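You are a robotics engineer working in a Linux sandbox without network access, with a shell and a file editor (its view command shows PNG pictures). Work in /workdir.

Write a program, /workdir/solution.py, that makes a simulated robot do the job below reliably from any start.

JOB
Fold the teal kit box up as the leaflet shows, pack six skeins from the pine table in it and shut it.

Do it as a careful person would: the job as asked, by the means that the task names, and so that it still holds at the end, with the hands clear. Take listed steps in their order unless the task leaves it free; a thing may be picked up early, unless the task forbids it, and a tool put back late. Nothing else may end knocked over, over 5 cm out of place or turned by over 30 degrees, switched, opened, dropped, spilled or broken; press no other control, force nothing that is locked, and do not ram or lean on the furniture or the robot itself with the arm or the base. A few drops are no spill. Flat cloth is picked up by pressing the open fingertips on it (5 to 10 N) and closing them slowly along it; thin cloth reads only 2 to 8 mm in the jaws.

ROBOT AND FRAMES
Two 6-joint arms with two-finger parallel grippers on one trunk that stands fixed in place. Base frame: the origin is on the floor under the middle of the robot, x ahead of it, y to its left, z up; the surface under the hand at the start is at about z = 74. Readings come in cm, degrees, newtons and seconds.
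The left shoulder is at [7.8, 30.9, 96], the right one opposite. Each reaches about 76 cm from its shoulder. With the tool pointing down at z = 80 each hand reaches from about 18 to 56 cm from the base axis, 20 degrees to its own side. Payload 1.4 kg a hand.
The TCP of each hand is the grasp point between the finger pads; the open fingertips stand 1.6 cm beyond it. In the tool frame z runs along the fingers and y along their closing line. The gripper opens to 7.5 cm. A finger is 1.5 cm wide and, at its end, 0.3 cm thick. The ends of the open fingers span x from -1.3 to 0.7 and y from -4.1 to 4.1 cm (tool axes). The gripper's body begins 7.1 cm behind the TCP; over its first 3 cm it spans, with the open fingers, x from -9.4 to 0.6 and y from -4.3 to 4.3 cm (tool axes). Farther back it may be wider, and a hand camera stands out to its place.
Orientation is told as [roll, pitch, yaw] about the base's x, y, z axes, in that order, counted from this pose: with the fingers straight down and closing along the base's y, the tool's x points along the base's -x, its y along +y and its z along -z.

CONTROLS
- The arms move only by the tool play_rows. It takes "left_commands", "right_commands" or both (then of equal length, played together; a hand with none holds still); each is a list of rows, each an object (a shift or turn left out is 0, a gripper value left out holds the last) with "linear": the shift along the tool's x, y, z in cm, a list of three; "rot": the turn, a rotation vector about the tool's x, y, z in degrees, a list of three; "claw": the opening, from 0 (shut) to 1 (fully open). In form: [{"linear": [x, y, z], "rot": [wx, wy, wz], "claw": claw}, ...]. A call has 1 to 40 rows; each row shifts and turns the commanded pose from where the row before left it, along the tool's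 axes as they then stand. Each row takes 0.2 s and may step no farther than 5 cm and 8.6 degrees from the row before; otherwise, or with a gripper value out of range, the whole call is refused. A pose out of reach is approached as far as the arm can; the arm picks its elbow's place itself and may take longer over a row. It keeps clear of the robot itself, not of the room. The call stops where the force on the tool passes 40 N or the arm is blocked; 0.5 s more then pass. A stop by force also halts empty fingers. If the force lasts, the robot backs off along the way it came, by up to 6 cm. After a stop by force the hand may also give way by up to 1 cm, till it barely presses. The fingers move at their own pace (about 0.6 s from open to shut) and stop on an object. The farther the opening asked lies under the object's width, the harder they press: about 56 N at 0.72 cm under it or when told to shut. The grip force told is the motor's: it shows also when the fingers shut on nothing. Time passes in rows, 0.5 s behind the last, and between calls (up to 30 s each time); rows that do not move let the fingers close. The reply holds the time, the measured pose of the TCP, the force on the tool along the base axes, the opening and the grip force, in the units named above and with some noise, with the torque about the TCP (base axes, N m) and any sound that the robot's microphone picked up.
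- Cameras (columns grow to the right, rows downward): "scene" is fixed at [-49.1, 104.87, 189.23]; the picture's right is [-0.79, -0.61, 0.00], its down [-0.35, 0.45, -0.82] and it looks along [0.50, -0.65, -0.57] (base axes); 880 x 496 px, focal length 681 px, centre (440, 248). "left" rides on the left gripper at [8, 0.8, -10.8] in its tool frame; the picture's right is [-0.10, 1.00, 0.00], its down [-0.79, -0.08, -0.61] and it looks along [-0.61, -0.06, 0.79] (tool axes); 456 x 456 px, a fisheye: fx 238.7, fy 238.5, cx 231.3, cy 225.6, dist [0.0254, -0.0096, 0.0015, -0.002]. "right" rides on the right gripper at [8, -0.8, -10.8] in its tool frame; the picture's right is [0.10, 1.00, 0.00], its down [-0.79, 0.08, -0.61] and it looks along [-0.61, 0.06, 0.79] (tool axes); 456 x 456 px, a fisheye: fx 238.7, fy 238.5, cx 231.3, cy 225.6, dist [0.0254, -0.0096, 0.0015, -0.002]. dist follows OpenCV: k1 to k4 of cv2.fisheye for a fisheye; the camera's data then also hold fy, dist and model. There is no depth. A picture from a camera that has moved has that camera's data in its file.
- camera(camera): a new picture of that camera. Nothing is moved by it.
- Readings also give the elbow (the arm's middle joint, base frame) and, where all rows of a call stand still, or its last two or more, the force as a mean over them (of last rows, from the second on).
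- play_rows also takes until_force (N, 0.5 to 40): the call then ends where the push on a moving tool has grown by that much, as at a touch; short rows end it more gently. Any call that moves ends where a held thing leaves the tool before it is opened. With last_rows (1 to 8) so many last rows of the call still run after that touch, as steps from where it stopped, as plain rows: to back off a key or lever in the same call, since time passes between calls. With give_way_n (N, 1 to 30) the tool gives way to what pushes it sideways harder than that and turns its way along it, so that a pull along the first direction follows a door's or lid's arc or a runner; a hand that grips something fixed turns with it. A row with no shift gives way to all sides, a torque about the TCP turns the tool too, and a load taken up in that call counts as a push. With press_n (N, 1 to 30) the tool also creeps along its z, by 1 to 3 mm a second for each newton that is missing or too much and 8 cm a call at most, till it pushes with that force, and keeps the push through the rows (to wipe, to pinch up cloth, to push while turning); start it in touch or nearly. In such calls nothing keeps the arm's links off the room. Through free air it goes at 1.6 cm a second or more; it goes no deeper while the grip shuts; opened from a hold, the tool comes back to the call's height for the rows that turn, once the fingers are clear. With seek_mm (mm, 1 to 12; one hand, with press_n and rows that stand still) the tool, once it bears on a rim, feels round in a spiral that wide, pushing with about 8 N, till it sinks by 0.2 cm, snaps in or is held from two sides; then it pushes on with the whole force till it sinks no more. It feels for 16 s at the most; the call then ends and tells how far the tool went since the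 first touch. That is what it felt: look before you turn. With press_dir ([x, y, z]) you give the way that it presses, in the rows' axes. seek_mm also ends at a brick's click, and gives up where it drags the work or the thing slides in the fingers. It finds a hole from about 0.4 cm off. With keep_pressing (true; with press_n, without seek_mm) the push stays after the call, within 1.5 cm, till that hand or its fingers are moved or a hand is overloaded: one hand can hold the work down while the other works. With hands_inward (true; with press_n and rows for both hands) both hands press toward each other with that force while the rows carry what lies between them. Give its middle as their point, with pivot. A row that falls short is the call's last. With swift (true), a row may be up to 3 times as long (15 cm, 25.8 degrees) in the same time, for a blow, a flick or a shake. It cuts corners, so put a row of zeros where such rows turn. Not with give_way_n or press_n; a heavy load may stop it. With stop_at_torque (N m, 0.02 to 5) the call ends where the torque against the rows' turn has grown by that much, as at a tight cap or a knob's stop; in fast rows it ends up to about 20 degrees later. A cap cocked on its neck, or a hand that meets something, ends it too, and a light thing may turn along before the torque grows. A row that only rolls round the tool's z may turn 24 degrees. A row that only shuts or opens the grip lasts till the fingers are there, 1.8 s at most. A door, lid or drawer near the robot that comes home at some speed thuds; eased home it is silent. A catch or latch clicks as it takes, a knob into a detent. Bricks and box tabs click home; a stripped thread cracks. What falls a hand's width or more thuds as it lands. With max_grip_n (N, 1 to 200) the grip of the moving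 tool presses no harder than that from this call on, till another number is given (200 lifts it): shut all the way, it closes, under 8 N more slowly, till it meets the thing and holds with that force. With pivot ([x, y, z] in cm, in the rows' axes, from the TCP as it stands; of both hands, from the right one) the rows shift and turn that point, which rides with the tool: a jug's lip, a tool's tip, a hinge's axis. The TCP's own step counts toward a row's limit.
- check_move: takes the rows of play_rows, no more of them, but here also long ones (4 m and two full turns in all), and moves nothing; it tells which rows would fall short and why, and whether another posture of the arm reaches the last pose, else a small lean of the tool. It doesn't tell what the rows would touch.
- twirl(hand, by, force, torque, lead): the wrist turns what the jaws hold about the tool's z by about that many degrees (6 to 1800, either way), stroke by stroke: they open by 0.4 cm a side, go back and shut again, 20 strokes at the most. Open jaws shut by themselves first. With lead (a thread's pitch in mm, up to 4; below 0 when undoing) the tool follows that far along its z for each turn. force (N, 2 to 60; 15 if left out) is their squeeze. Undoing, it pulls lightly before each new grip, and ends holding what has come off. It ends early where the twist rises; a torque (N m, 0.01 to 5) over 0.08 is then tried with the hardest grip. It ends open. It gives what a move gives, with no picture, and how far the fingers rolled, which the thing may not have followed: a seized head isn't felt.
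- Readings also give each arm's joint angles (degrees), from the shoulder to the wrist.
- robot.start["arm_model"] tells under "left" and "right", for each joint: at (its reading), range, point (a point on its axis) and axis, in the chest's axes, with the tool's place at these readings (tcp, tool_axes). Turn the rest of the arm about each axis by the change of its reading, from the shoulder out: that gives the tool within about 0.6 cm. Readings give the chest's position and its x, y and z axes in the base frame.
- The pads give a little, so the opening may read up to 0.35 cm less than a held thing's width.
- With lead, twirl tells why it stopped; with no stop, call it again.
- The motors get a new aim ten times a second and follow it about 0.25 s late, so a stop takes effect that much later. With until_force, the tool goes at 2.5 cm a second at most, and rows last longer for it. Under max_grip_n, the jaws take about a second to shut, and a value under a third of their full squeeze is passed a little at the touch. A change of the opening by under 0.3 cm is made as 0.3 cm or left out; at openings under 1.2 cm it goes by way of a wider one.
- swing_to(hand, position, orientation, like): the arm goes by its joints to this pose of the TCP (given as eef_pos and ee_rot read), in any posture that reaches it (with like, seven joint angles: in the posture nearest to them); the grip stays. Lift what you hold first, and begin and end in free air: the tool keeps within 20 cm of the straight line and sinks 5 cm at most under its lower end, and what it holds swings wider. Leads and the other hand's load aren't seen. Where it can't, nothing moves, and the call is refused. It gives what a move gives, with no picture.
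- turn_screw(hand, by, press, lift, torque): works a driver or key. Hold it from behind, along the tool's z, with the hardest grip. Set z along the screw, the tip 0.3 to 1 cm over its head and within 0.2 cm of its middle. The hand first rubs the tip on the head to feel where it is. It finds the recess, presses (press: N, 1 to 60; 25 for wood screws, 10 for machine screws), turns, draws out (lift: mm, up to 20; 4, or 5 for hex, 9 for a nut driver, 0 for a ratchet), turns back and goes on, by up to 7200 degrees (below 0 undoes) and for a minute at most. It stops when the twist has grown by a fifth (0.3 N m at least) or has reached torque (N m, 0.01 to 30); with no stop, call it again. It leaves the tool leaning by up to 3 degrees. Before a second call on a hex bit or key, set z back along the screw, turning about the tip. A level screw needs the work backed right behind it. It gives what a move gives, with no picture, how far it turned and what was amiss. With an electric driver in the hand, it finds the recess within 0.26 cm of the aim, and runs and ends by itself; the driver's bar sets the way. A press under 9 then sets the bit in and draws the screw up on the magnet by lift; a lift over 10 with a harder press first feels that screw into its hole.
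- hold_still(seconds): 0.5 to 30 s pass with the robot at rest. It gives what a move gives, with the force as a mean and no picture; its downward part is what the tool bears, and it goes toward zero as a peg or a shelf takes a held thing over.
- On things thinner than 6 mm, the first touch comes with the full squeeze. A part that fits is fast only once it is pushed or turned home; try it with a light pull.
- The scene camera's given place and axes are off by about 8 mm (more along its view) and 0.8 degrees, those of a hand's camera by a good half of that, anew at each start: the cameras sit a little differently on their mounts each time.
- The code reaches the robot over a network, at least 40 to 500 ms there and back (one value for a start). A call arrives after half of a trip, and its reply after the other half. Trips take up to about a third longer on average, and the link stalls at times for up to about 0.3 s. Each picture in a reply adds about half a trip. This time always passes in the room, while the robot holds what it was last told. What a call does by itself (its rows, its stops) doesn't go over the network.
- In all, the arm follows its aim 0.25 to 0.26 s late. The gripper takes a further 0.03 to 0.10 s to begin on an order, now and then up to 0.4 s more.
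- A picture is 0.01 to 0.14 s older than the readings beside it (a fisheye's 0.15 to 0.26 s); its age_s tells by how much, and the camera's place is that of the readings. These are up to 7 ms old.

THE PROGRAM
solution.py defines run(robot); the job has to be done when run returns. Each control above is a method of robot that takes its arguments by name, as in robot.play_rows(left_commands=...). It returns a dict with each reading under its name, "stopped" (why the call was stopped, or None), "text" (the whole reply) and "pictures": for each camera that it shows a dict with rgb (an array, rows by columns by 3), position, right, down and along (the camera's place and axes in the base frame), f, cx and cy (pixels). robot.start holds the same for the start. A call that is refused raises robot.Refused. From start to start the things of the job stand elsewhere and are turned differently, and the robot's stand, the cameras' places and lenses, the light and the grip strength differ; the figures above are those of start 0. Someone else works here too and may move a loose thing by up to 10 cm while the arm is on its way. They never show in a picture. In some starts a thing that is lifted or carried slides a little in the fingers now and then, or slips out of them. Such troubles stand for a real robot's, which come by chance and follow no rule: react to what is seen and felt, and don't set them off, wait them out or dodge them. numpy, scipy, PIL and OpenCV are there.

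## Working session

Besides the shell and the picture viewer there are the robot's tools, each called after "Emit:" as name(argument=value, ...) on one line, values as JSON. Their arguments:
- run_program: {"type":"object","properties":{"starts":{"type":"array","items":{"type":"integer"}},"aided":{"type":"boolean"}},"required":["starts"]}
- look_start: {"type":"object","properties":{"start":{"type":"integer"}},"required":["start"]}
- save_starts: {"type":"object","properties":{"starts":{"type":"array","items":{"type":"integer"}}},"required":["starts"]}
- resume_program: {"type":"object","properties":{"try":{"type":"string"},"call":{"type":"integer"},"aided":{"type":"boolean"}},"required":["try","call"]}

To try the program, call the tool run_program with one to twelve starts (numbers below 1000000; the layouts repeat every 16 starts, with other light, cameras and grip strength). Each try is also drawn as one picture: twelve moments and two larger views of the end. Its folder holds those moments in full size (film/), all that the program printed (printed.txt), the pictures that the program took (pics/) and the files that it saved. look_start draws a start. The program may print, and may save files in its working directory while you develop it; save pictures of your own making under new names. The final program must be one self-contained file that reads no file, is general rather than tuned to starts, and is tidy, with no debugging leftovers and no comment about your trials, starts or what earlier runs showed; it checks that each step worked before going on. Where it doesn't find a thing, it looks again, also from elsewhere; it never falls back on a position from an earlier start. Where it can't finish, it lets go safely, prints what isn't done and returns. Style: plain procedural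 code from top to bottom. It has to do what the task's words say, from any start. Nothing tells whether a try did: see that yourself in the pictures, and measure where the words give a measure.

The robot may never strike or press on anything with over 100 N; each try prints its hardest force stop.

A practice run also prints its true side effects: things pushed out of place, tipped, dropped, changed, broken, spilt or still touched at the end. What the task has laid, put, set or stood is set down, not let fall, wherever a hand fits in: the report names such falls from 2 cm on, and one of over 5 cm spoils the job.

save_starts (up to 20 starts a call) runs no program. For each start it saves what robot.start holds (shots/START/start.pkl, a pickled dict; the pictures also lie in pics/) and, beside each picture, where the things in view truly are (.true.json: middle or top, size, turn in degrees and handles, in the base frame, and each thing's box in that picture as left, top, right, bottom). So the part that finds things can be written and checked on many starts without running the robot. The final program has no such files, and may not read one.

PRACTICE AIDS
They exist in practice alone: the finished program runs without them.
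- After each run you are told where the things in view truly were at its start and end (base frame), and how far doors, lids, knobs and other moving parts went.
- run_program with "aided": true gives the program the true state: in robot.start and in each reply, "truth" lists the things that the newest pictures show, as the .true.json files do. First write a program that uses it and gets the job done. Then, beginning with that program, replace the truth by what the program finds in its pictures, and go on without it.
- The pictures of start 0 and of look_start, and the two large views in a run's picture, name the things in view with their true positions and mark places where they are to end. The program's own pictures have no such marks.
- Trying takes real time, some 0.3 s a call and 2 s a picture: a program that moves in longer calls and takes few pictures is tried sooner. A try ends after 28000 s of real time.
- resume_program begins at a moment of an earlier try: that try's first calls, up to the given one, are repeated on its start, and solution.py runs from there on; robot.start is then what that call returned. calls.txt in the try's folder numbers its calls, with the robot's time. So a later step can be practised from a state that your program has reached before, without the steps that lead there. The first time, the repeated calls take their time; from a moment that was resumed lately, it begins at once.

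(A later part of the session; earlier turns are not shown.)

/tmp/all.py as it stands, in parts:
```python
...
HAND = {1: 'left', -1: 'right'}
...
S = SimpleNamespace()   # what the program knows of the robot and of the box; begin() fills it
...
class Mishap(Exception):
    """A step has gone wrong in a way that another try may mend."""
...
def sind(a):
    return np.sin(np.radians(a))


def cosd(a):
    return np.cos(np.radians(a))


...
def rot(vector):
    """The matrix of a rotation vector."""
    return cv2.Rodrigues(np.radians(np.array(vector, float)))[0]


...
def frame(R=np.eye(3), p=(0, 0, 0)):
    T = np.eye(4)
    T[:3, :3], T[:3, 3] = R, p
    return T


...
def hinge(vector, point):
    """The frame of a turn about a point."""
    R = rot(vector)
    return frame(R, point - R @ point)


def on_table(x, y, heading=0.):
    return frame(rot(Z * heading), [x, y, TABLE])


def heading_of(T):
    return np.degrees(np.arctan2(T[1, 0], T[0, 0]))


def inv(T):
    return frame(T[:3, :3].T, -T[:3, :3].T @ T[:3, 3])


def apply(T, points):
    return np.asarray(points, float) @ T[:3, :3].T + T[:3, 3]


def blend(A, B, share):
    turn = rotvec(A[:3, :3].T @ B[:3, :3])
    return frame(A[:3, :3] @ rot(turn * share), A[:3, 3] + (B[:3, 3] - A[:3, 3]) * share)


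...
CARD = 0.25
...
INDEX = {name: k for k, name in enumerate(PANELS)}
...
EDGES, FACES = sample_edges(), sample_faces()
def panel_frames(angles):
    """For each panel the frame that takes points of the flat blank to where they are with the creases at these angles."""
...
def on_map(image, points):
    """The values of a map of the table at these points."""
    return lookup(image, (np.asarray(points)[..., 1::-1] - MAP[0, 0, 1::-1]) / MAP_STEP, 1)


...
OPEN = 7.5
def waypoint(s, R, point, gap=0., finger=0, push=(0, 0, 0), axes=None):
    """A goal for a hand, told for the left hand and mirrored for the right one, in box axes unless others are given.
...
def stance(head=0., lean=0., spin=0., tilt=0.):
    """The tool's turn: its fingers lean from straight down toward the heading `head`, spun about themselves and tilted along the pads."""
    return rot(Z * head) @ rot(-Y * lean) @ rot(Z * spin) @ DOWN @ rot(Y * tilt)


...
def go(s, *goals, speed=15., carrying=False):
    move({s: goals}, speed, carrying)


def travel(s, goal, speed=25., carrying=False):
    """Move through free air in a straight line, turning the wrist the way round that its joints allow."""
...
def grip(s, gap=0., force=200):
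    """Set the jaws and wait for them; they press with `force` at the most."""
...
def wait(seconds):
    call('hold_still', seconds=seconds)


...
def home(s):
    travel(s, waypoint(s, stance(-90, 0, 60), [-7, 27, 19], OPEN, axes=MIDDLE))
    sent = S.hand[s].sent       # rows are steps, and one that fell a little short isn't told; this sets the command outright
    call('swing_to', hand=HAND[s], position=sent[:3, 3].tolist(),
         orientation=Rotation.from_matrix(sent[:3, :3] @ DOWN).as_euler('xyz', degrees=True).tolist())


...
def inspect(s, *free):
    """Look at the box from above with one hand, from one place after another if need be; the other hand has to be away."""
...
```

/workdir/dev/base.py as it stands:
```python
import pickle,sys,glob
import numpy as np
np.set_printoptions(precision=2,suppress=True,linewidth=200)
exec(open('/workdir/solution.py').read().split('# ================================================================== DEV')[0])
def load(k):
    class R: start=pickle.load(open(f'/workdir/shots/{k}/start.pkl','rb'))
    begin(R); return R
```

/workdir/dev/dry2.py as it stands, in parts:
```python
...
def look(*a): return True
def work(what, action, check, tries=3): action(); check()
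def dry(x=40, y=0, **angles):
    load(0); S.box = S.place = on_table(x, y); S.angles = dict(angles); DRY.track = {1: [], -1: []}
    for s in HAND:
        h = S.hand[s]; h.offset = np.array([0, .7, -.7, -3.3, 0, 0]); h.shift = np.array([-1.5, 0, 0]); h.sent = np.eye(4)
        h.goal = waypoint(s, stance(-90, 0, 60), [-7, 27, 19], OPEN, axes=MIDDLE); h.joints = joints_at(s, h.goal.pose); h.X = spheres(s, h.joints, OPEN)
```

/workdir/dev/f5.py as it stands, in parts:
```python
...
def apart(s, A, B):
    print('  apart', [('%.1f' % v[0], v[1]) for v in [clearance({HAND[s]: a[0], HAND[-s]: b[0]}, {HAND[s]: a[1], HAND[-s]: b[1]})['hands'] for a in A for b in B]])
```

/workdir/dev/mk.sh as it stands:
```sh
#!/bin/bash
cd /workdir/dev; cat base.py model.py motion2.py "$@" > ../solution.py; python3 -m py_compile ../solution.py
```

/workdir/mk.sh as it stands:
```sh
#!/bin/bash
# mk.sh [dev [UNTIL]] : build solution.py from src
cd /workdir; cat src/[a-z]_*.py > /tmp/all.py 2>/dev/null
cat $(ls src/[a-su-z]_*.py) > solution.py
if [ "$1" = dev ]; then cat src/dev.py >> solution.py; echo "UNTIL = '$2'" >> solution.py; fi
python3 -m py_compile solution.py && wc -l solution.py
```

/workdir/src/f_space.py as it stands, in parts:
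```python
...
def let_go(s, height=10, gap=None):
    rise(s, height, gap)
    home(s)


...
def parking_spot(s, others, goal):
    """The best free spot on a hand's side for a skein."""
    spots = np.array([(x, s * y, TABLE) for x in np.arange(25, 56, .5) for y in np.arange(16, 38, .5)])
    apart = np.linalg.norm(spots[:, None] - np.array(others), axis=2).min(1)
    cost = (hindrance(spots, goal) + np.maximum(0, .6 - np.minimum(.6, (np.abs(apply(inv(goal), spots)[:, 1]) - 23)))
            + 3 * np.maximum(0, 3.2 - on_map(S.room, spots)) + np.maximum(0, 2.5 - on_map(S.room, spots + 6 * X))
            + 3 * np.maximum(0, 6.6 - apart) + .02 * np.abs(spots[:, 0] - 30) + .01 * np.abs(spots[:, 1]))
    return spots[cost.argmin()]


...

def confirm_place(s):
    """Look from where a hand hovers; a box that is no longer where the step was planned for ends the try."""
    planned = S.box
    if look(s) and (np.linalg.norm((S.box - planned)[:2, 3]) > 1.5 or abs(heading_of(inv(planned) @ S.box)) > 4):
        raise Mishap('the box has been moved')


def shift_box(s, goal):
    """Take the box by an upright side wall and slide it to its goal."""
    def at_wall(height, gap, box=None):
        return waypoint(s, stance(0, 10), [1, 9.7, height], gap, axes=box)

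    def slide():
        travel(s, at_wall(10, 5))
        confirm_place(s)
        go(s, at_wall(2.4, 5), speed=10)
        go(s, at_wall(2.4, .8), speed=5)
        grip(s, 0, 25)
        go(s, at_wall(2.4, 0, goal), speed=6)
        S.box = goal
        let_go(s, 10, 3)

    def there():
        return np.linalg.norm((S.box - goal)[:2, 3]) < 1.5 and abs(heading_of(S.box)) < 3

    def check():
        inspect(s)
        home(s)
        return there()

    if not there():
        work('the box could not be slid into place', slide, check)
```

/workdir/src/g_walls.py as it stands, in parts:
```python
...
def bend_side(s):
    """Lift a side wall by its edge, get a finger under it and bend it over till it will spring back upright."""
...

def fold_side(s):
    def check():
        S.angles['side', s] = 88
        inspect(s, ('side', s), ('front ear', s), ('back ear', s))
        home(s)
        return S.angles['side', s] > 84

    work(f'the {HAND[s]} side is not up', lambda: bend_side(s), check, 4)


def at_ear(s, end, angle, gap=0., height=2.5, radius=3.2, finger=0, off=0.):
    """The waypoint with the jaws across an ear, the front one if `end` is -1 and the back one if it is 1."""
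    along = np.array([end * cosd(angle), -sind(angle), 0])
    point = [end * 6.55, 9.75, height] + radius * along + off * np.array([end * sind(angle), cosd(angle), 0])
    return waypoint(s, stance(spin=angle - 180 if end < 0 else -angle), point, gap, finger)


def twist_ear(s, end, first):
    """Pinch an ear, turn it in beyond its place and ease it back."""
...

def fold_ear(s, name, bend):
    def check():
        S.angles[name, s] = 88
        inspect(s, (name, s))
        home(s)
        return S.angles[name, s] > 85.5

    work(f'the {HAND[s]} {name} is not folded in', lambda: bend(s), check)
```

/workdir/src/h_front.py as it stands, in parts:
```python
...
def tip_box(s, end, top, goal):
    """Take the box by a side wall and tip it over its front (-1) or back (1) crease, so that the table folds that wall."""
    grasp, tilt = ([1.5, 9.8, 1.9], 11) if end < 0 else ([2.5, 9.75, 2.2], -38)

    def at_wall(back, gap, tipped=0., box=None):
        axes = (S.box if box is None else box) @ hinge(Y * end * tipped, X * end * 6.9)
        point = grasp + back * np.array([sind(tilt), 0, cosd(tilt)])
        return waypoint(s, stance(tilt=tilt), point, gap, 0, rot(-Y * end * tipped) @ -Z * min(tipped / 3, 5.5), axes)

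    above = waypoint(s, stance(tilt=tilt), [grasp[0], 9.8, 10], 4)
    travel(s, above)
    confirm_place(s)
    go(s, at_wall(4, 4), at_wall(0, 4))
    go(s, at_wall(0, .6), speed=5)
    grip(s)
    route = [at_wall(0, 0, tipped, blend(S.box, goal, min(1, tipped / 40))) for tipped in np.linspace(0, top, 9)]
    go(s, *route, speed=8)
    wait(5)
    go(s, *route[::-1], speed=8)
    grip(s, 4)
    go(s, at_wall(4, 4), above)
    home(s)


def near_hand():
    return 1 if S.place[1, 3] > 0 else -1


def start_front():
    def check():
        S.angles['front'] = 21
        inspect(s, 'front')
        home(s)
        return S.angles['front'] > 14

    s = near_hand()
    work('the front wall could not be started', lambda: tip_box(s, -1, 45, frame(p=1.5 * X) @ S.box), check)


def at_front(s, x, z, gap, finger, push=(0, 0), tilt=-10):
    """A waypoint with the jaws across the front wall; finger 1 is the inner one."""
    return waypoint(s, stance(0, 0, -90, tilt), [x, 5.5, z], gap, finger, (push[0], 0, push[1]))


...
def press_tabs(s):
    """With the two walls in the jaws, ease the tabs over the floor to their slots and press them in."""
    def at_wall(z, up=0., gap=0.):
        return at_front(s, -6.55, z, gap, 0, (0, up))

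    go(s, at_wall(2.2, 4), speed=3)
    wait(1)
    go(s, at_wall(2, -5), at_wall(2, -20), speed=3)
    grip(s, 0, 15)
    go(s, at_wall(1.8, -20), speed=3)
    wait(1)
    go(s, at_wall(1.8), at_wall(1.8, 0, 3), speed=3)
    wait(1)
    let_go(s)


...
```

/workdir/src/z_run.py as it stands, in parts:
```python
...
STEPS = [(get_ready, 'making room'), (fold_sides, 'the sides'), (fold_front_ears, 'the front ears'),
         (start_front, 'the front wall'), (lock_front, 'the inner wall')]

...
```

View /workdir/tmp/v.png

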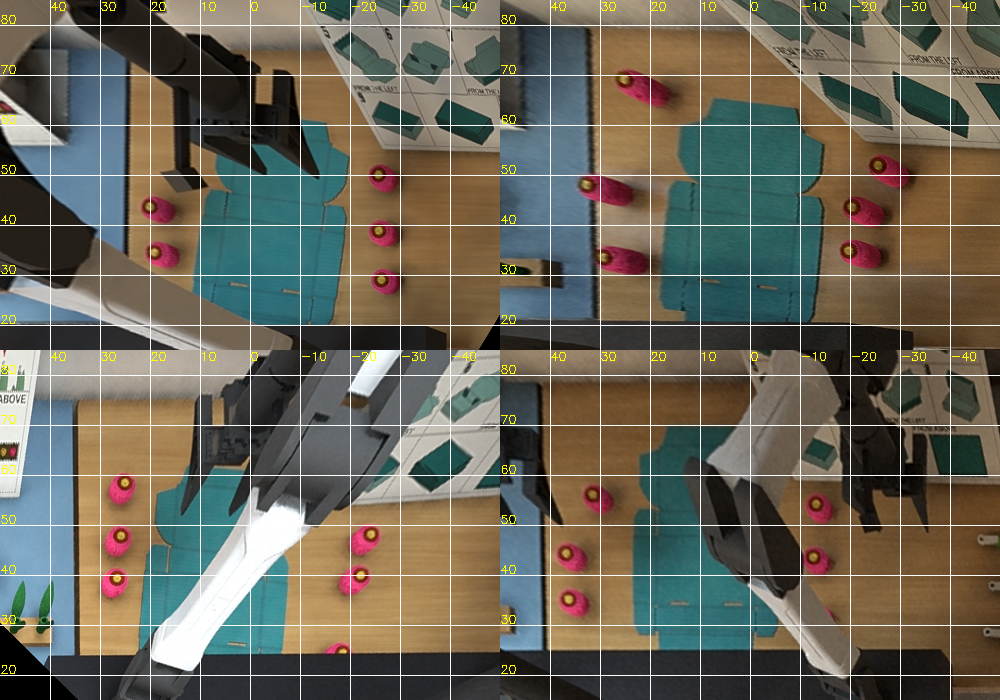

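```bash
cd /workdir; for r in 041 042 043 047 051 053; do d=$(ls -d runs/${r}_*|head -1); echo "## $d"; tail -n 48 $d/log.txt | sed -E 's/ (fear[LR]|side[LR]|front|rim|inner)=[-0-9]+//g; s/ bear[LR]=(8[5-9]|9[0-2])//g' | cut -c1-170; done
```

```text
## runs/041_start7
resumed /workdir/runs/040_start7/state_locked.pkl
109 grab r -6.66 -7.30 2.45 F-0.0 -0.2 -3.1 o0.9 box 36.5 0.0 74.2 0.0 0 | bearR=-21
110 down l 9.37 10.90 2.84 F0.1 -0.1 -0.7 o5.0 box 36.5 0.0 74.1 0.0 0 | bearL=-21
112 pinch l 9.33 10.89 2.68 F-0.0 0.1 -0.0 o0.2 box 36.5 0.0 74.2 0.0 0 | bearL=-21
114 top l 4.01 8.14 3.01 F0.2 -0.0 -1.0 o0.2 box 36.7 0.0 74.3 0.0 1 | bearL=150
116 free l 6.86 6.85 9.00 F0.2 -0.5 0.3 o3.0 box 36.6 0.0 74.2 0.0 0 |
122 grab l -6.48 7.15 2.56 F0.2 -1.1 -6.4 o0.9 box 36.8 0.0 74.2 0.0 0 |
123 down r 9.45 -10.94 2.73 F-0.1 0.0 -0.6 o5.0 box 36.8 0.0 74.2 0.0 0 | bearR=-21
125 pinch r 9.33 -11.19 2.48 F-0.1 0.2 0.2 o0.2 box 36.8 0.0 74.2 0.0 0 | bearR=-21
127 top r 4.18 -8.17 2.79 F-0.3 0.1 -0.3 o0.2 box 37.0 0.0 74.2 0.0 0 | bearR=150
129 free r 6.84 -6.92 8.81 F-0.4 0.6 1.3 o3.0 box 36.9 0.0 74.2 0.0 0 |
MARK bears call 132 time 280.6
## runs/042_start7
resumed /workdir/runs/041_start7/state_bears.pkl
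135 pinch l 2.65 9.63 2.21 F0.3 -0.1 -0.2 o0.2 box 36.8 0.1 74.2 -1.0 0 |
136 top l 8.72 9.71 4.62 F-2.4 -0.7 -4.3 o0.2 box 36.8 0.0 80.0 0.0 56 | back=56
137 top l 8.72 9.70 4.61 F-2.4 -0.6 -4.3 o0.2 box 36.8 0.0 80.0 0.0 56 | back=56
140 down l 2.21 9.77 2.34 F1.9 -0.4 -2.1 o0.2 box 36.5 0.4 74.3 -1.0 0 | back=25
142 free l 1.92 9.68 10.05 F0.5 -0.1 -0.5 o4.0 box 36.5 0.4 74.1 -1.0 0 | back=24
MARK tipped2 call 144 time 305.9
149 grab r -6.63 -7.28 2.44 F-0.1 -0.1 -3.2 o0.9 box 33.2 -0.2 74.2 0.0 0 | back=24
152 edge l 19.00 11.52 7.27 F-0.2 -0.2 0.0 o6.1 box 33.1 -0.2 74.2 0.0 0 |
153 45 l 17.11 11.59 9.01 F0.0 -0.4 -0.2 o4.0 box 33.1 -0.3 74.2 0.0 0 |
154 60 l 13.61 11.60 11.67 F-0.1 -0.1 -0.1 o4.0 box 33.1 -0.3 74.2 0.0 0 |
155 75 l 9.60 11.95 12.87 F0.3 -1.1 -1.9 o4.0 box 33.1 -0.3 74.2 0.0 0 |
156 92 l 4.82 11.90 13.65 F0.5 -1.2 -2.1 o4.0 box 33.1 -0.3 74.2 0.0 0 | back=24
157 up l 4.80 11.89 13.65 F0.4 -1.1 -1.9 o4.0 box 33.1 -0.3 74.2 0.0 0 | back=24
MARK raised call 158 time 332.6
160 pinch l 6.79 12.33 13.90 F0.3 -0.4 0.0 o0.0 box 33.1 -0.3 74.2 0.0 0 |
162 top l 6.48 8.50 14.12 F0.3 -0.0 -0.5 o0.0 box 33.0 -0.3 74.2 0.0 0 |
164 rest l 9.70 10.84 13.81 F-0.1 -0.1 0.2 o0.0 box 33.0 -0.3 74.2 0.0 0 |
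MARK twisted call 164 time 348.9
## runs/043_start7
resumed /workdir/runs/042_start7/state_tipped2.pkl
149 grab r -6.70 -7.14 2.46 F-0.4 -1.4 -0.8 o0.9 box 32.2 -0.3 74.2 -1.0 0 | back=24
152 edge l 20.78 12.01 4.96 F-0.4 -1.4 -0.8 o7.5 box 32.2 -0.3 74.1 -1.0 0 |
153 35 l 19.51 11.96 7.33 F0.0 -1.6 -0.7 o7.5 box 32.2 -0.3 74.2 0.0 0 | lid=2
154 45 l 17.71 11.90 9.35 F-0.4 -1.1 -0.4 o7.5 box 32.2 -0.3 74.1 -1.0 0 | lid=4
155 60 l 14.38 11.89 11.74 F0.0 -1.4 -1.1 o7.5 box 32.2 -0.3 74.2 0.0 0 | lid=7 wingL=1
156 75 l 10.26 11.89 13.04 F-1.2 -0.0 0.1 o7.5 box 32.1 -0.3 74.2 0.0 0 | lid=8 wingL=1
157 92 l 5.48 11.85 13.63 F-1.0 0.2 0.8 o7.5 box 32.1 -0.2 74.3 0.0 1 | wingL=2
158 up l 5.46 11.84 13.61 F-1.0 0.2 0.7 o7.5 box 32.0 -0.2 74.2 0.0 1 | wingL=2
MARK raised call 159 time 332.7
161 pinch l 7.11 12.46 14.03 F-0.1 -1.1 -0.7 o0.2 box 31.9 -0.1 74.2 1.0 0 | lid=6 wingL=-1
163 top l 6.71 8.29 14.38 F-0.2 0.2 0.6 o0.2 box 31.9 -0.1 74.2 1.0 0 | lid=6 wingL=103
165 rest l 9.95 10.69 14.01 F-0.2 0.0 -0.2 o0.2 box 31.9 -0.2 74.2 1.0 0 | lid=3 wingL=60
MARK twisted call 165 time 349.5
## runs/047_start7
resumed /workdir/runs/045_start7/state_wingL.pkl
197 grab l -6.97 7.78 3.07 F0.7 -0.5 -5.3 o0.9 box 31.6 0.3 74.2 -1.0 0 | back=42
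201 edge r 17.34 -11.75 9.40 F-0.6 0.5 0.2 o7.5 box 31.5 0.3 74.1 -1.0 0 | back=46
202 60 r 14.17 -11.66 11.63 F-0.8 -0.0 0.4 o7.5 box 31.5 0.3 74.2 -1.0 0 | back=59 lid=1
203 75 r 9.94 -11.77 12.96 F0.1 0.6 -1.7 o7.5 box 31.5 0.3 74.2 -1.0 0 | back=74 lid=3
204 92 r 5.41 -11.82 13.59 F0.2 1.0 -1.9 o7.5 box 31.4 0.3 74.2 -2.0 0 | wingL=95 wingR=1
205 up r 5.39 -11.82 13.58 F-0.1 0.7 -1.2 o7.5 box 31.4 0.3 74.2 -2.0 0 | wingL=95 wingR=1
208 pinch r 7.07 -12.23 13.86 F-0.2 0.0 0.0 o0.2 box 31.3 0.3 74.2 -2.0 0 | back=79 lid=10 wingR=-2
210 top r 6.23 -8.27 14.35 F0.1 -0.1 -0.2 o0.2 box 31.3 0.3 74.1 -2.0 0 | back=72 lid=9 wingR=107
212 rest r 9.49 -10.68 13.83 F-0.8 -0.5 1.2 o0.2 box 31.4 0.4 74.2 -1.0 0 | back=64 lid=4 wingR=62
214 free r 11.45 -12.33 17.17 F-0.2 -0.2 0.9 o2.5 box 31.4 0.4 74.2 -1.0 0 | back=44 wingR=61
MARK wing60 call 215 time 442.7
217 up r 8.05 -7.61 13.89 F-0.3 0.3 -1.6 o7.5 box 31.4 0.5 74.2 -1.0 0 | back=84 lid=6 wingR=61
218 beside r 7.98 -7.98 13.94 F-0.3 0.5 -2.4 o5.0 box 31.3 0.4 74.2 -1.0 0 | back=84 lid=6 wingR=61
220 0 r 7.93 -6.76 13.88 F-0.4 1.7 -2.4 o4.1 box 31.4 0.5 74.2 -1.0 0 | back=85 lid=6 wingR=86
221 2 r 7.57 -6.24 13.72 F-0.0 3.4 -2.8 o3.2 box 31.7 0.8 74.2 1.0 0 | back=87 lid=7 wingR=109
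222 4 r 7.62 -5.51 13.69 F-0.4 3.8 -1.6 o2.8 box 31.9 0.9 74.3 2.0 1 | back=88 lid=6 wingR=132
223 4.8 r 7.67 -5.17 13.69 F-0.8 3.4 -0.3 o2.6 box 31.9 0.9 74.3 2.0 1 | back=87 lid=6 wingR=142
225 nip r 7.75 -5.14 13.74 F-0.8 1.4 -0.1 o1.8 box 31.7 0.9 74.3 1.0 1 | back=86 lid=5 wingR=158
227 open r 7.75 -5.06 13.71 F-0.9 -0.2 0.4 o4.9 box 31.6 0.8 74.3 0.0 1 | back=85 lid=5 wingR=92
228 open r 8.13 -7.16 13.59 F-0.5 -0.6 0.5 o7.4 box 31.4 0.6 74.2 -1.0 0 | back=85 lid=5 wingR=92
229 free r 16.44 -8.26 21.47 F0.2 -0.4 -0.3 o7.4 box 31.4 0.6 74.2 -1.0 0 | back=41 wingR=92
MARK wingR call 229 time 469.8
UNREACHABLE 230 right [19.26, -5.5, 17.7] [35.0, 66.0, 14.0, 88.0, 96.0, -54.0] 8.71
232 up r 7.29 -5.46 19.04 F-0.3 0.1 0.6 o5.0 box 31.3 0.7 74.2 -1.0 0 | back=85 lid=6 wingR=92
234 pinch r 7.09 -5.56 19.25 F-0.4 0.0 0.9 o0.2 box 31.4 0.7 74.2 -1.0 0 | back=85 flap=-1 lid=6 wingR=92
236 top r 18.86 -5.40 10.88 F0.8 -0.4 0.7 o0.2 box 31.7 0.8 74.2 0.0 0 | back=36 flap=134 lid=2 wingR=92
238 rest r 19.04 -5.21 13.78 F-1.9 -0.7 1.3 o0.2 box 31.8 0.9 74.2 0.0 0 | back=44 flap=79 wingR=92
239 free r 15.66 -5.50 18.71 F-2.5 -0.3 3.2 o3.0 box 31.7 0.9 74.2 0.0 0 | back=43 flap=79 wingR=92
MARK flap call 240 time 496.1
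243 up r 4.86 -4.49 16.39 F-0.5 0.6 -0.8 o7.5 box 31.7 0.8 74.3 0.0 1 | back=91 flap=79 lid=9 wingL=95 wingR=92
245 over r 4.88 -4.52 16.26 F-0.4 0.6 -0.4 o3.5 box 31.6 0.8 74.2 -1.0 0 | back=91 flap=79 lid=9 wingL=95 wingR=92
247 (102, 17, 2, 3.1, 1) r 5.08 -4.32 15.69 F0.4 0.6 -4.1 o3.2 box 31.6 0.8 74.1 -1.0 0 | back=90 flap=99 lid=10 wingL=95 wingR=92
248 (97, 8, 3, 2.8, 2) r 5.79 -4.35 15.02 F1.4 0.8 -5.7 o2.6 box 31.6 0.8 74.1 -1.0 0 | back=89 flap=128 lid=9 wingL=95 wingR=92
249 (92, 4, 4, 2.7, 2) r 7.11 -4.38 13.87 F0.5 0.2 -3.6 o2.7 box 31.6 0.8 74.1 -1.0 0 | back=85 flap=143 lid=7 wingR=92
250 (90, 3, 5, 2.6, 2) r 7.83 -4.50 12.62 F-0.4 -0.1 -2.4 o2.4 box 31.6 0.8 74.1 -1.0 0 | back=84 flap=148 lid=4 wingR=92
252 nip r 7.51 -4.58 12.43 F0.4 0.1 -2.0 o0.8 box 31.5 0.8 74.2 -1.0 0 | back=84 flap=172 lid=6 wingR=92
254 open r 7.59 -4.65 13.61 F0.6 0.3 -1.0 o7.5 box 31.5 0.8 74.2 -1.0 0 | back=84 flap=102 lid=5 wingR=92
255 free r 21.09 -4.08 21.72 F2.0 0.6 -3.5 o7.5 box 31.5 0.8 74.1 -1.0 0 | back=46 flap=102 lid=1 wingR=92
MARK nipped call 256 time 520.4
## runs/051_start7
resumed /workdir/runs/047_start7/state_wingR.pkl
232 up r 7.39 -5.54 19.15 F-0.1 0.0 0.4 o5.0 box 31.4 0.7 74.2 -1.0 0 | back=85 lid=6 wingR=92
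234 pinch r 7.21 -5.60 19.24 F-0.4 -0.0 0.3 o0.2 box 31.4 0.7 74.2 -1.0 0 | back=85 lid=6 wingR=92
236 top r 19.58 -5.62 12.12 F-0.4 -0.0 0.9 o0.2 box 31.4 0.7 74.1 -1.0 0 | back=36 flap=94 lid=2 wingR=92
238 rest r 19.42 -5.34 13.83 F-0.0 -0.2 -0.1 o0.2 box 31.5 0.8 74.2 0.0 0 | back=43 flap=54 lid=1 wingR=92
239 free r 18.36 -5.49 19.40 F-0.6 -0.5 2.4 o3.0 box 31.5 0.8 74.2 0.0 0 | back=43 flap=54 wingR=92
MARK flap55 call 240 time 494.3
244 up r 2.79 -2.98 15.33 F-1.6 -0.2 -0.8 o7.5 box 34.0 0.0 74.2 -3.0 0 | back=90 flap=54 lid=21 wingR=92
245 over r 2.10 -3.17 15.89 F-0.4 0.9 -1.9 o3.1 box 34.0 0.0 74.2 -3.0 0 | back=90 flap=55 lid=24 wingR=92
247 85 r 2.32 -3.09 14.78 F1.0 0.7 -5.8 o3.6 box 34.1 0.1 74.1 -3.0 0 | back=91 flap=75 lid=25 wingL=95 wingR=92
248 98 r 2.77 -3.21 13.71 F1.5 0.4 -4.7 o3.6 box 34.1 0.1 74.1 -3.0 0 | back=90 flap=93 lid=26 wingL=95 wingR=92
MARK bent call 248 time 504.8
249 let go r 2.79 -3.13 13.75 F1.5 0.3 -5.2 o3.6 box 34.1 0.2 74.1 -3.0 0 | back=90 flap=92 lid=26 wingL=95 wingR=92
251 behind l 7.01 1.85 2.87 F-0.7 -1.6 -1.5 o0.0 r 2.67 -3.31 13.72 F1.7 0.7 -5.1 o3.6 box 33.9 0.0 74.1 -1.0 0 | back=90 flap=91 lid=27 wingL=95 wingR=92
MARK behind call 252 time 512.9
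253 130 l 6.81 1.67 2.79 F-1.9 -0.3 -0.4 o0.0 r 0.68 -3.47 12.12 F2.9 0.7 -5.4 o3.9 box 33.8 -0.2 74.1 0.0 0 | back=90 flap=93 lid=42 wingL=95 wingR=92
254 145 l 6.58 1.70 2.74 F-2.6 -0.2 -0.0 o0.0 r -0.36 -3.63 10.05 F4.6 1.3 -5.6 o4.6 box 33.8 -0.3 74.1 1.0 0 | back=90 flap=91 lid=56 wingL=95 wingR=92
255 157 l 6.44 1.73 2.75 F-3.4 -0.3 -0.1 o0.0 r -1.00 -3.83 7.95 F4.4 0.4 -0.9 o5.0 box 33.8 -0.4 74.1 3.0 0 | back=90 flap=88 lid=71 wingR=92
256 165 l 6.45 1.73 2.75 F-3.4 -0.3 -0.1 o0.0 r -1.21 -3.78 8.01 F7.8 2.2 -4.6 o4.7 box 33.8 -0.4 74.1 3.0 0 | back=90 flap=91 lid=72 wingR=92
257 171 l 7.24 2.03 2.69 F-4.5 -1.5 -1.0 o0.0 r -0.29 -3.58 7.70 F10.4 3.9 -9.0 o4.7 box 34.2 -0.2 74.1 3.0 0 | back=86 flap=91 lid=77 wingR=92
260 open l 6.14 1.76 2.64 F0.2 -0.1 0.8 o0.0 r -1.22 -3.00 6.71 F-0.5 -0.1 -0.8 o7.5 box 32.7 0.0 74.1 2.0 0 | back=90 flap=54 lid=77 wingR=92
261 home l 6.14 1.75 2.65 F0.2 -0.0 0.8 o0.0 r -3.30 -3.44 5.49 F1.1 1.5 -9.1 o7.5 box 31.3 -0.5 74.1 -2.0 0 | back=90 flap=31 lid=86 wingR=92
262 home l 6.14 1.72 2.67 F0.2 0.0 0.8 o0.0 r -3.27 -3.46 5.45 F0.8 1.2 -8.2 o7.5 box 31.3 -0.5 74.1 -2.0 0 | back=90 flap=27 lid=86 wingR=92
263 up l 6.14 1.72 2.67 F0.2 0.0 0.8 o0.0 r -3.13 -3.31 6.32 F-0.6 0.1 1.1 o7.5 box 31.2 -0.4 74.1 -2.0 0 | back=90 flap=42 lid=82 wingR=92
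264 up l 6.14 1.71 2.67 F0.2 0.1 0.8 o0.0 r -3.11 -3.32 14.32 F-0.2 0.4 0.3 o7.5 box 25.8 0.8 74.2 -17.0 0 | back=56 flap=46 lid=54 wingL=95 wingR=92
265 free l 9.63 13.65 8.92 F0.2 -0.4 -0.6 o0.0 r -3.11 -3.30 14.33 F-0.2 0.3 0.4 o7.5 box 25.8 0.8 74.2 -17.0 0 | back=56 flap=46 lid=54 wingL=95 wingR=92
266 10 s l 9.73 13.64 9.03 F0.3 -0.5 -0.9 o0.0 r -3.08 -3.23 14.40 F-0.1 0.4 -0.1 o7.5 box 25.8 0.8 74.2 -17.0 0 | back=56 flap=46 lid=54 wingL=95 wingR=92
269 40 s l 9.83 13.66 9.20 F0.4 -0.8 -1.1 o0.0 r -3.07 -3.14 14.55 F0.2 0.7 -1.1 o7.5 box 25.8 0.8 74.2 -17.0 0 | back=56 flap=46 lid=54 wingL=95 wingR=92
MARK closed call 269 time 575.6
## runs/053_start7
resumed /workdir/runs/051_start7/state_behind.pkl
253 130 l 6.22 1.71 2.72 F-1.8 -0.6 -0.3 o0.0 r 0.00 -3.88 11.74 F3.2 0.5 -3.4 o4.3 box 33.4 -0.4 74.1 3.0 0 | back=90 flap=91 lid=47 wingL=95 wingR=92
   near [-4.2, -3.93, 11.86]
254 145 l 5.73 1.81 2.63 F-3.4 -0.5 -0.1 o0.0 r -0.96 -4.89 8.71 F3.1 0.1 2.5 o4.6 box 33.3 -0.9 74.1 9.0 0 | back=90 flap=97 lid=67 wingR=92
   near [-5.43, -4.96, 7.83]
255 145 l 5.57 1.84 2.65 F-3.9 -1.0 -0.4 o0.0 r -0.89 -5.12 8.67 F4.2 0.2 1.6 o4.6 box 33.2 -1.0 74.1 10.0 0 | back=90 flap=98 lid=68 wingR=92
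   near [-5.35, -5.18, 7.75]
256 152 l 5.60 1.87 2.64 F-4.0 -1.0 -0.2 o0.0 r -0.92 -5.22 7.80 F3.7 0.3 3.5 o4.6 box 33.1 -1.1 74.1 11.0 0 | back=87 flap=99 lid=77 wingR=92
   near [-5.39, -5.3, 6.5]
257 158 l 5.63 1.87 2.64 F-4.1 -1.0 -0.3 o0.0 r -1.02 -5.28 7.05 F4.1 0.7 2.5 o4.6 box 33.1 -1.1 74.1 11.0 0 | back=86 flap=99 lid=82 wingR=91
   near [-5.45, -5.38, 5.44]
258 164 l 5.66 1.89 2.64 F-4.2 -1.0 -0.3 o0.0 r -1.12 -5.33 6.47 F4.8 1.3 1.5 o4.6 box 33.2 -1.2 74.1 12.0 0 | back=87 flap=97 lid=85 wingR=91
   near [-5.46, -5.43, 4.9]
259 170 l 6.12 1.97 2.62 F-3.7 -1.1 0.1 o0.0 r -0.75 -5.06 6.28 F3.6 2.0 0.0 o4.6 box 33.5 -0.9 74.2 11.0 0 | back=87 flap=97 lid=86 wingR=91
   near [-5.19, -5.11, 4.92]
262 open l 5.97 1.72 2.64 F0.3 0.1 0.7 o0.0 r -1.59 -3.41 6.30 F-0.6 -0.4 0.9 o7.5 box 32.6 -0.4 74.1 5.0 0 | back=87 flap=92 lid=85 wingR=90
263 home l 5.95 1.69 2.65 F0.5 0.1 0.8 o0.0 r -3.63 -3.82 4.68 F-0.1 0.3 -4.3 o7.5 box 31.1 -0.8 74.1 3.0 0 | back=88 flap=84 lid=95 wingR=90
264 home l 5.96 1.68 2.66 F0.4 0.3 0.9 o0.0 r -3.61 -3.82 4.66 F-0.2 0.2 -4.1 o7.5 box 31.1 -0.8 74.1 3.0 0 | back=88 flap=84 lid=95 wingR=90
265 up l 5.95 1.67 2.66 F0.5 0.2 0.9 o0.0 r -3.42 -3.15 6.07 F-0.4 -0.2 1.5 o7.5 box 31.1 -0.8 74.1 3.0 0 | back=88 flap=84 lid=95 wingR=90
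266 up l 5.95 1.67 2.67 F0.5 0.2 0.9 o0.0 r -3.51 -3.29 14.14 F-0.4 -0.3 1.5 o7.5 box 31.1 -0.8 74.1 3.0 0 | back=88 flap=84 lid=95 wingL=94
267 free l 9.52 13.62 8.76 F0.5 -0.4 -0.7 o0.0 r -3.50 -3.30 14.15 F-0.4 -0.3 1.5 o7.5 box 31.1 -0.8 74.1 3.0 0 | back=88 flap=84 lid=95 wingL=94 wingR=90
268 10 s l 9.61 13.64 8.85 F0.4 -0.5 -1.0 o0.0 r -3.47 -3.22 14.26 F-0.1 -0.0 0.7 o7.5 box 31.1 -0.8 74.1 3.0 0 | back=88 flap=84 lid=95 wingL=94 wingR=90
271 40 s l 9.74 13.67 9.04 F0.4 -0.8 -1.2 o0.0 r -3.41 -3.10 14.44 F0.2 0.2 -0.4 o7.5 box 31.1 -0.8 74.1 3.0 0 | back=88 flap=84 lid=95 wingR=90
MARK closed call 271 time 578.3
```

```bash
cd /workdir; python3 - <<'EOF'
p='src/f_space.py'; t=open(p).read()
a=t.index("def confirm_place"); b=t.index("def shift_box")
t=t[:a]+'''def apart(a, b, shift, turn):
    """Whether two places of the box differ by more than this shift or this turn."""
    return np.linalg.norm((a - b)[:2, 3]) > shift or abs(heading_of(inv(a) @ b)) > turn


def confirm_place(s):
    """Look from where a hand hovers; a box that is no longer where the step was planned for ends the try."""
    planned = S.box
    if look(s) and apart(S.box, planned, 1.3, 4):
        raise Mishap('the box has been moved')
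    S.box = planned


def settled(s, expected, enough):
    """Look at the creases that a step was to bring to the expected angles, and tell whether each has at least got far enough."""
    S.angles.update(expected)
    inspect(s, *expected)
    home(s)
    done = all(S.angles[crease] > least for crease, least in enough.items())
    return done


'''+t[b:]
t=t.replace("""    def there():
        return np.linalg.norm((S.box - goal)[:2, 3]) < 1.5 and abs(heading_of(S.box)) < 3

    def check():
        inspect(s)
        home(s)
        return there()

    if not there():
        work('the box could not be slid into place', slide, check)
""","""    bring(s, slide, goal)
""")
t=t.replace("def shift_box(s, goal):","""def bring(s, slide, goal):
    \"\"\"Slide the box till it is seen to be at its goal.\"\"\"
    def check():
        inspect(s)
        home(s)
        return not apart(S.box, goal, 1.2, 3)

    if apart(S.box, goal, 1.2, 3):
        work('the box could not be slid into place', slide, check)


def shift_box(s, goal):""")
t=t.replace("apart = np.linalg.norm(spots[:, None]","spacing = np.linalg.norm(spots[:, None]").replace("6.6 - apart","6.6 - spacing")
a=t.index("def settled"); b=t.index("def bring")
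t=t[:a]+'''def folded(s, crease, rest, least, *also):
    """Look whether a crease, which should rest at the angle `rest`, is beyond `least`; `also` are creases that may have moved."""
    S.angles[crease] = rest
    inspect(s, *sorted((crease, *also), key=INDEX.get))
    home(s)
    return S.angles[crease] > least


'''+t[b:]
open(p,'w').write(t)

p='src/g_walls.py'; t=open(p).read()
a=t.index("def fold_side"); b=t.index("def at_ear")
t=t[:a]+'''def fold_side(s):
    work(f'the {HAND[s]} side is not up', lambda: bend_side(s), lambda: folded(s, ('side', s), 91, 84, ('front ear', s), ('back ear', s)), 4)


'''+t[b:]
a=t.index("def fold_ear")
t=t[:a]+'''def fold_ear(s, name, bend):
    work(f'the {HAND[s]} {name} is not folded in', lambda: bend(s), lambda: folded(s, (name, s), 89, 85.5))
    S.angles.update({(name, s): 89, ('side', s): 89.5})
'''
open(p,'w').write(t)

p='src/h_front.py'; t=open(p).read()
a=t.index("def start_front"); b=t.index("def at_front")
t=t[:a]+'''def start_front():
    s = near_hand()
    work('the front wall could not be started', lambda: tip_box(s, -1, 45, frame(p=1.5 * X) @ S.place), lambda: folded(s, 'front', 21, 14))


'''+t[b:]
open(p,'w').write(t)
p='src/z_run.py'; t=open(p).read()
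t=t.replace("(lock_front, 'the inner wall')]","(lock_front, 'the inner wall'), (fold_back_ears, 'the back ears'),\n         (start_back, 'the back wall'), (fold_left_wing, 'the left wing'), (fold_right_wing, 'the right wing'), (fold_flap, 'the flap')]")
open(p,'w').write(t)
EOF
cat > src/i_back.py <<'EOF'


# ------------------------------------------------------------------ the back ears and the back wall

def place_at(x):
    """A place this far from the robot, as near its middle as the things beside the flat lid allow."""
    def drawback(y):
        around = on_map(S.room, apply(on_table(x, y), EDGES.point[EDGES.point[:, 0] > 7])).min()
        return 3 * max(0, 2.5 - around) + .1 * abs(y)

    return on_table(x, min(np.arange(-5, 7.1, .5), key=drawback))


def at_front_wall(s, back, gap, down=0., box=None):
    """The waypoint with the jaws across the locked front wall near its end, drawn back along the fingers."""
    return waypoint(s, stance(-90, 35), [-6.55, 7.6 + back * sind(35), 2.7 + back * cosd(35)], gap, 0, -down * Z, box)


def take_front(s):
    travel(s, at_front_wall(s, 8, 4))
    confirm_place(s)
    go(s, at_front_wall(s, 0, 4))
    go(s, at_front_wall(s, 0, 1.2), speed=5)
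    grip(s, 0, 25)
    if not .5 < opening(s) < 1.5:
        raise Mishap('the front wall is not in the jaws')


def hold_front(s):
    take_front(s)
    go(s, at_front_wall(s, 0, 0, 4))


def release_front(s):
    go(s, at_front_wall(s, 0, 0), at_front_wall(s, 0, 3.5), at_front_wall(s, 0, 3.5), at_front_wall(s, 8, 3.5))
    home(s)


def pull_box(goal):
    """Slide the box to its goal by the front wall: along x first, which takes the lid away from what stands behind."""
    def slide():
        take_front(s)
        corner = on_table(min(goal[0, 3], S.box[0, 3]), S.box[1, 3] if goal[0, 3] < S.box[0, 3] else goal[1, 3])
        go(s, at_front_wall(s, 0, 0, 0, corner), at_front_wall(s, 0, 0, 0, goal), speed=5)
        S.box = goal
        release_front(s)

    s = 1 if S.box[1, 3] + goal[1, 3] < 0 else -1
    bring(s, slide, goal)


def bend_back_ear(s):
    now = S.angles['back ear', s]
    hold_front(-s)
    travel(s, at_ear(s, 1, now, 4.5, 9))
    go(s, at_ear(s, 1, now, 4.5))
    twist_ear(s, 1, now)
    release_front(-s)


def fold_back_ears():
    S.place = place_at(36.5)
    for s in HAND:
        pull_box(S.place)
        fold_ear(s, 'back ear', bend_back_ear)


def start_back():
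    def tip():
        pull_box(S.place)
        tip_box(s, 1, 62, frame(p=-5.5 * X) @ S.place)

    s = near_hand()
    work('the back wall could not be started', tip, lambda: folded(s, 'back', 24, 15))


# ------------------------------------------------------------------ the wings and the flap

def on_panel(s, name, angles, point, way, gap=0.):
    """The waypoint with the jaws across a panel at a point of the flat blank, the fingers lying along the heading `way` in it."""
    F, along = panel_frames(angles)[INDEX[name]], np.array([cosd(way), sind(way), 0])
    return waypoint(s, F[:3, :3] @ np.array([np.cross(along, Z), -Z, along]).T, apply(F, [*point, CARD / 2]), gap)


def twist_wing(s):
    """Raise the back wall and the lid with a finger behind the wing, then pinch the wing and turn it in."""
    def behind(x, z, push=(0, 0)):
        return waypoint(s, stance(-90, 45), [x, 11.8, z], OPEN, 1, (push[0], 0, push[1]))

    def raising(angle, onward, up):
        return behind(6.9 + 16.2 * cosd(angle), 16.2 * sind(angle) - 2.2, (-onward, up))

    def pinching(back, wing, gap=0., point=(20.7, 12.2)):
        return on_panel(s, ('wing', 1), {'back': back, ('wing', 1): wing}, point, -130, gap)

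    now = S.angles['back']
    x = 8.2 + 16.4 * cosd(now)
    travel(s, behind(x, 17))
    go(s, behind(x, 16.2 * sind(now) - 2.2))
    go(s, raising(now, 0, 0), raising(now + 2, 2, 1.5), speed=5)
    go(s, *[raising(angle, 2, np.interp(angle, [35, 75], [2, 0])) for angle in np.linspace(now + 8, 92, 9)], speed=8)
    wait(5)
    go(s, pinching(90, 0, .8), speed=5)
    grip(s)
    if opening(s) < .08:
        raise Mishap('the wing is not in the jaws')
    go(s, *[pinching(np.interp(wing, [0, 50, 90, 120], [90, 75, 75, 85]), wing) for wing in np.linspace(0, 110, 9)], speed=8)
    wait(5)
    go(s, *[pinching(back, wing) for back, wing in ((78, 95), (72, 80), (68, 63), (55, 63))], speed=8)
    go(s, pinching(55, 63, 2.5), pinching(55, 63, 2.5, (23.5, 16)), speed=8)
    let_go(s, 21)


def nip_wing(s):
    """Raise the lid by its flap with one finger, and squeeze the wing against the lid with the other."""
    def hook(x, y, z, slant, gap=OPEN, lean=0, inward=0):
        """x and y give the straight edge of the finger that is behind the lid."""
        return waypoint(s, stance(0, lean, 90 - slant), [x + .7 * sind(slant), y + .7 * cosd(slant), z], gap, -1, -inward * Y)

    def nip(inside, width, slant, inward=0):
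        """The other finger's edge is `inside` the wing's crease, and `width` before the lid."""
        gap = (width + .25) / cosd(slant)
        return hook(7, 9.3 - inside - gap * sind(slant), 13.8, slant, gap, 0, inward)

    x, z = 8.4 + 21.3 * cosd(S.angles['back']), 21.3 * sind(S.angles['back'])
    travel(s, hook(x - 8, 8, z + 7, 55, lean=15))
    go(s, hook(x, 7, z + 2, 55, lean=15), hook(x + .7, 7, z - 2.2, 55, lean=15))
    go(s, hook(17, 7, 14.5, 55, lean=8), hook(12, 7, 14.5, 55), hook(7, 7.4, 13.8, 58), speed=10)
    go(s, nip(-2.6, 2.4, 58), speed=5)
    for step in ((0, 2.4, 50, 1), (2, 2.4, 40, 2), (4, 2.4, 28, 2), (4.8, 2.3, 18, 2)):
        go(s, nip(*step), speed=5)
    go(s, nip(4.8, 1.4, 8, 1), speed=3)
    wait(5)
    go(s, nip(4, 4.5, 12), nip(1.5, 5.5, 35), hook(7, 7, 13.8, 50), speed=8)
    go(s, hook(12, 7, 14.5, 50), hook(17, 7, 15.5, 50, lean=8), hook(x - 2, 7, z + 3, 50, lean=15), hook(x - 8, 8, z + 7, 50, lean=15), speed=10)
    home(s)


def with_front_held(s, action):
    pull_box(S.place)
    hold_front(-s)
    action(s)
    release_front(-s)


def fold_wing(s):
    work(f'the {HAND[s]} wing could not be started', lambda: with_front_held(s, twist_wing), lambda: folded(s, ('wing', s), 61, 48, 'back'))
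    work(f'the {HAND[s]} wing is not folded in', lambda: with_front_held(s, nip_wing), lambda: folded(s, ('wing', s), 92, 87, 'back'))


def fold_left_wing():
    S.place = place_at(32)
    fold_wing(1)


def fold_right_wing():
    fold_wing(-1)


def twist_flap(s):
    """Raise the lid by its flap, pinch the flap and turn it in. It is left springy, for it holds the lid by pressing on the wall."""
    def behind(x, z, lean):
        return waypoint(s, rot(-Y * lean) @ stance(-90, 15), [x, 5.5, z], 5, 1)

    def pinching(back, flap, gap=0., x=26.):
        return on_panel(s, 'flap', {'back': back, 'flap': flap}, (x, 5.5), -165, gap)

    x, z = 8.4 + 21.3 * cosd(S.angles['back']), 21.3 * sind(S.angles['back'])
    travel(s, behind(x - 6, z + 7, 15))
    go(s, behind(x, z + 2, 15), behind(x + .5, z - 2.2, 15))
    go(s, behind(17, 16, 8), behind(12, 18, 0), behind(7.2, 19.1, 0), speed=10)
    go(s, pinching(90, 0, .8), speed=5)
    grip(s)
    if opening(s) < .08:
        raise Mishap('the flap is not in the jaws')
    go(s, *[pinching(np.interp(flap, [0, 40, 95], [90, 65, 38]), flap) for flap in np.linspace(0, 95, 10)], speed=8)
    wait(5)
    go(s, *[pinching(44, flap) for flap in np.linspace(95, 55, 5)], speed=8)
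    go(s, pinching(44, 55, 3), pinching(44, 55, 3, 32), speed=8)
    home(s)


def fold_flap():
    s = near_hand()
    work('the flap is not folded', lambda: with_front_held(s, twist_flap), lambda: folded(s, 'flap', 54, 44, 'back'))
EOF
./mk.sh dev; cat > tmp/d1.py <<'EOF'
exec(open('/workdir/dev/base.py').read()); exec(open('/workdir/dev/dry2.py').read())
def opening(s): return .9
for y in (0,4):
    print('y',y); dry(40,y); S.angles.update({('back ear',s):-43 for s in HAND})
    place_at=lambda x: on_table(x,y if x>34 else y/2)
    fold_back_ears(); start_back(); fold_left_wing(); S.angles['back']=44; fold_right_wing(); fold_flap()
EOF
time python3 tmp/d1.py
```

```text
1508 solution.py
y 0
   L take_front:1177 ymax=28.8
   L release_front:1190 ymax=28.8
   R tip_box:1065 plat=3.1cam
   R tip_box:1069 lim=1.5j4 miss=2.8
   R tip_box:1071 lim=1.5j4 miss=2.8
   R tip_box:1073 plat=3.1cam
   L twist_wing:1254 ymax=30.8
   L twist_wing:1255 ymax=30.8
   L twist_wing:1256 ymax=30.8
   L nip_wing:1282 lim=1.5j3 miss=5.0
   L nip_wing:1283 lim=1.5j3 miss=2.7
   L nip_wing:1286 hands=3.9cam/j5
   L nip_wing:1286 hands=3.7cam/j5
   L nip_wing:1287 hands=3.9cam/j5
   L nip_wing:1289 hands=3.9cam/j5
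   L nip_wing:1290 lim=1.5j3
   L take_front:1177 ymax=28.8
   L release_front:1190 ymax=28.8
   L take_front:1177 ymax=28.8
   R nip_wing:1282 lim=1.5j3 miss=1.3
   R nip_wing:1286 hands=4.0j5/cam
   R nip_wing:1286 hands=3.7j5/cam
   R nip_wing:1287 hands=3.9j5/cam
   R nip_wing:1289 hands=3.9j5/cam
   L release_front:1190 ymax=28.8
   L take_front:1177 ymax=28.8
   L release_front:1190 ymax=28.8
y 4
   L twist_ear:1020 lim=1.5j6 miss=2.2
   L twist_ear:1022 lim=1.5j6 miss=2.2
   L take_front:1177 ymax=32.8
   L take_front:1178 ymax=29.8
   L hold_front:1186 ymax=29.8
   R twist_ear:1020 lim=1.5j3 miss=1.1
   L release_front:1190 ymax=32.8
   L tip_box:1065 plat=3.0cam
   L tip_box:1069 lim=1.5j4
   L tip_box:1071 lim=1.5j4
   L tip_box:1073 plat=3.0cam
   L twist_wing:1254 ymax=32.8
   L twist_wing:1255 ymax=32.8
   L twist_wing:1256 ymax=32.8
   L nip_wing:1282 lim=1.5j3 miss=3.7
   L nip_wing:1283 lim=1.5j3 miss=1.4
   L nip_wing:1286 hands=3.8cam/j5
   L nip_wing:1286 hands=3.6cam/j5
   L nip_wing:1287 hands=3.8cam/j5
   L nip_wing:1289 hands=3.7cam/j5
   L take_front:1177 ymax=30.8
   L release_front:1190 ymax=30.8
   L take_front:1177 ymax=30.8
   R nip_wing:1282 lim=1.5j3 miss=2.8
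   R nip_wing:1286 hands=3.9j5/cam
   R nip_wing:1287 lim=2.7j6
   L release_front:1190 ymax=30.8
real	0m5.060s
user	0m4.989s
sys	0m0.129s
```

```bash
cd /workdir; python3 - <<'EOF'
p='src/h_front.py'; t=open(p).read()
t=t.replace('''    def at_wall(back, gap, tipped=0., box=None):
        axes = (S.box if box is None else box) @ hinge(Y * end * tipped, X * end * 6.9)
        point = grasp + back * np.array([sind(tilt), 0, cosd(tilt)])
        return waypoint(s, stance(tilt=tilt), point, gap, 0, rot(-Y * end * tipped) @ -Z * min(tipped / 3, 5.5), axes)

    above = waypoint(s, stance(tilt=tilt), [grasp[0], 9.8, 10], 4)
    travel(s, above)
    confirm_place(s)
    go(s, at_wall(4, 4), at_wall(0, 4))
''','''    def at_wall(above, gap, tipped=0.):
        axes = blend(S.box, goal, min(1, tipped / 40)) @ hinge(Y * end * tipped, X * end * 6.9)
        return waypoint(s, stance(tilt=tilt), grasp + Z * above, gap, 0, rot(-Y * end * tipped) @ -Z * min(tipped / 3, 5.5), axes)

    travel(s, at_wall(8, 4))
    confirm_place(s)
    go(s, at_wall(0, 4))
''').replace("at_wall(0, 0, tipped, blend(S.box, goal, min(1, tipped / 40)))","at_wall(0, 0, tipped)").replace('''    go(s, at_wall(4, 4), above)
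    home(s)
''','''    let_go(s)
''')
open(p,'w').write(t)
p='src/i_back.py'; t=open(p).read()
t=t.replace("7.6 + back * sind(35), 2.7 + back * cosd(35)]","7.6 + min(back, 3) * sind(35), 2.7 + back * cosd(35)]")
t=t.replace("    go(s, at_front_wall(s, 0, 4))\n    go(s, at_front_wall(s, 0, 1.2)","    go(s, at_front_wall(s, 3, 4), at_front_wall(s, 0, 4))\n    go(s, at_front_wall(s, 0, 1.2)")
t=t.replace("at_front_wall(s, 0, 3.5), at_front_wall(s, 8, 3.5))","at_front_wall(s, 3, 3.5), at_front_wall(s, 8, 3.5))")
t=t.replace("    S.place = place_at(36.5)\n","    S.angles.update({(name, s): 90 for s in HAND for name in ('side', 'front ear')})\n    S.place = place_at(36.5)\n")
open(p,'w').write(t)
EOF
./mk.sh dev; python3 tmp/d1.py | head -12
```

```text
1506 solution.py
y 0
   R tip_box:1067 lim=1.5j4 miss=2.8
   R tip_box:1069 lim=1.5j4 miss=2.8
   L twist_wing:1252 ymax=30.8
   L twist_wing:1253 ymax=30.8
   L twist_wing:1254 ymax=30.8
   L nip_wing:1280 lim=1.5j3 miss=5.0
   L nip_wing:1281 lim=1.5j3 miss=2.7
   L nip_wing:1284 hands=3.9cam/j5
   L nip_wing:1284 hands=3.7cam/j5
   L nip_wing:1285 hands=3.9cam/j5
   L nip_wing:1287 hands=3.9cam/j5
```

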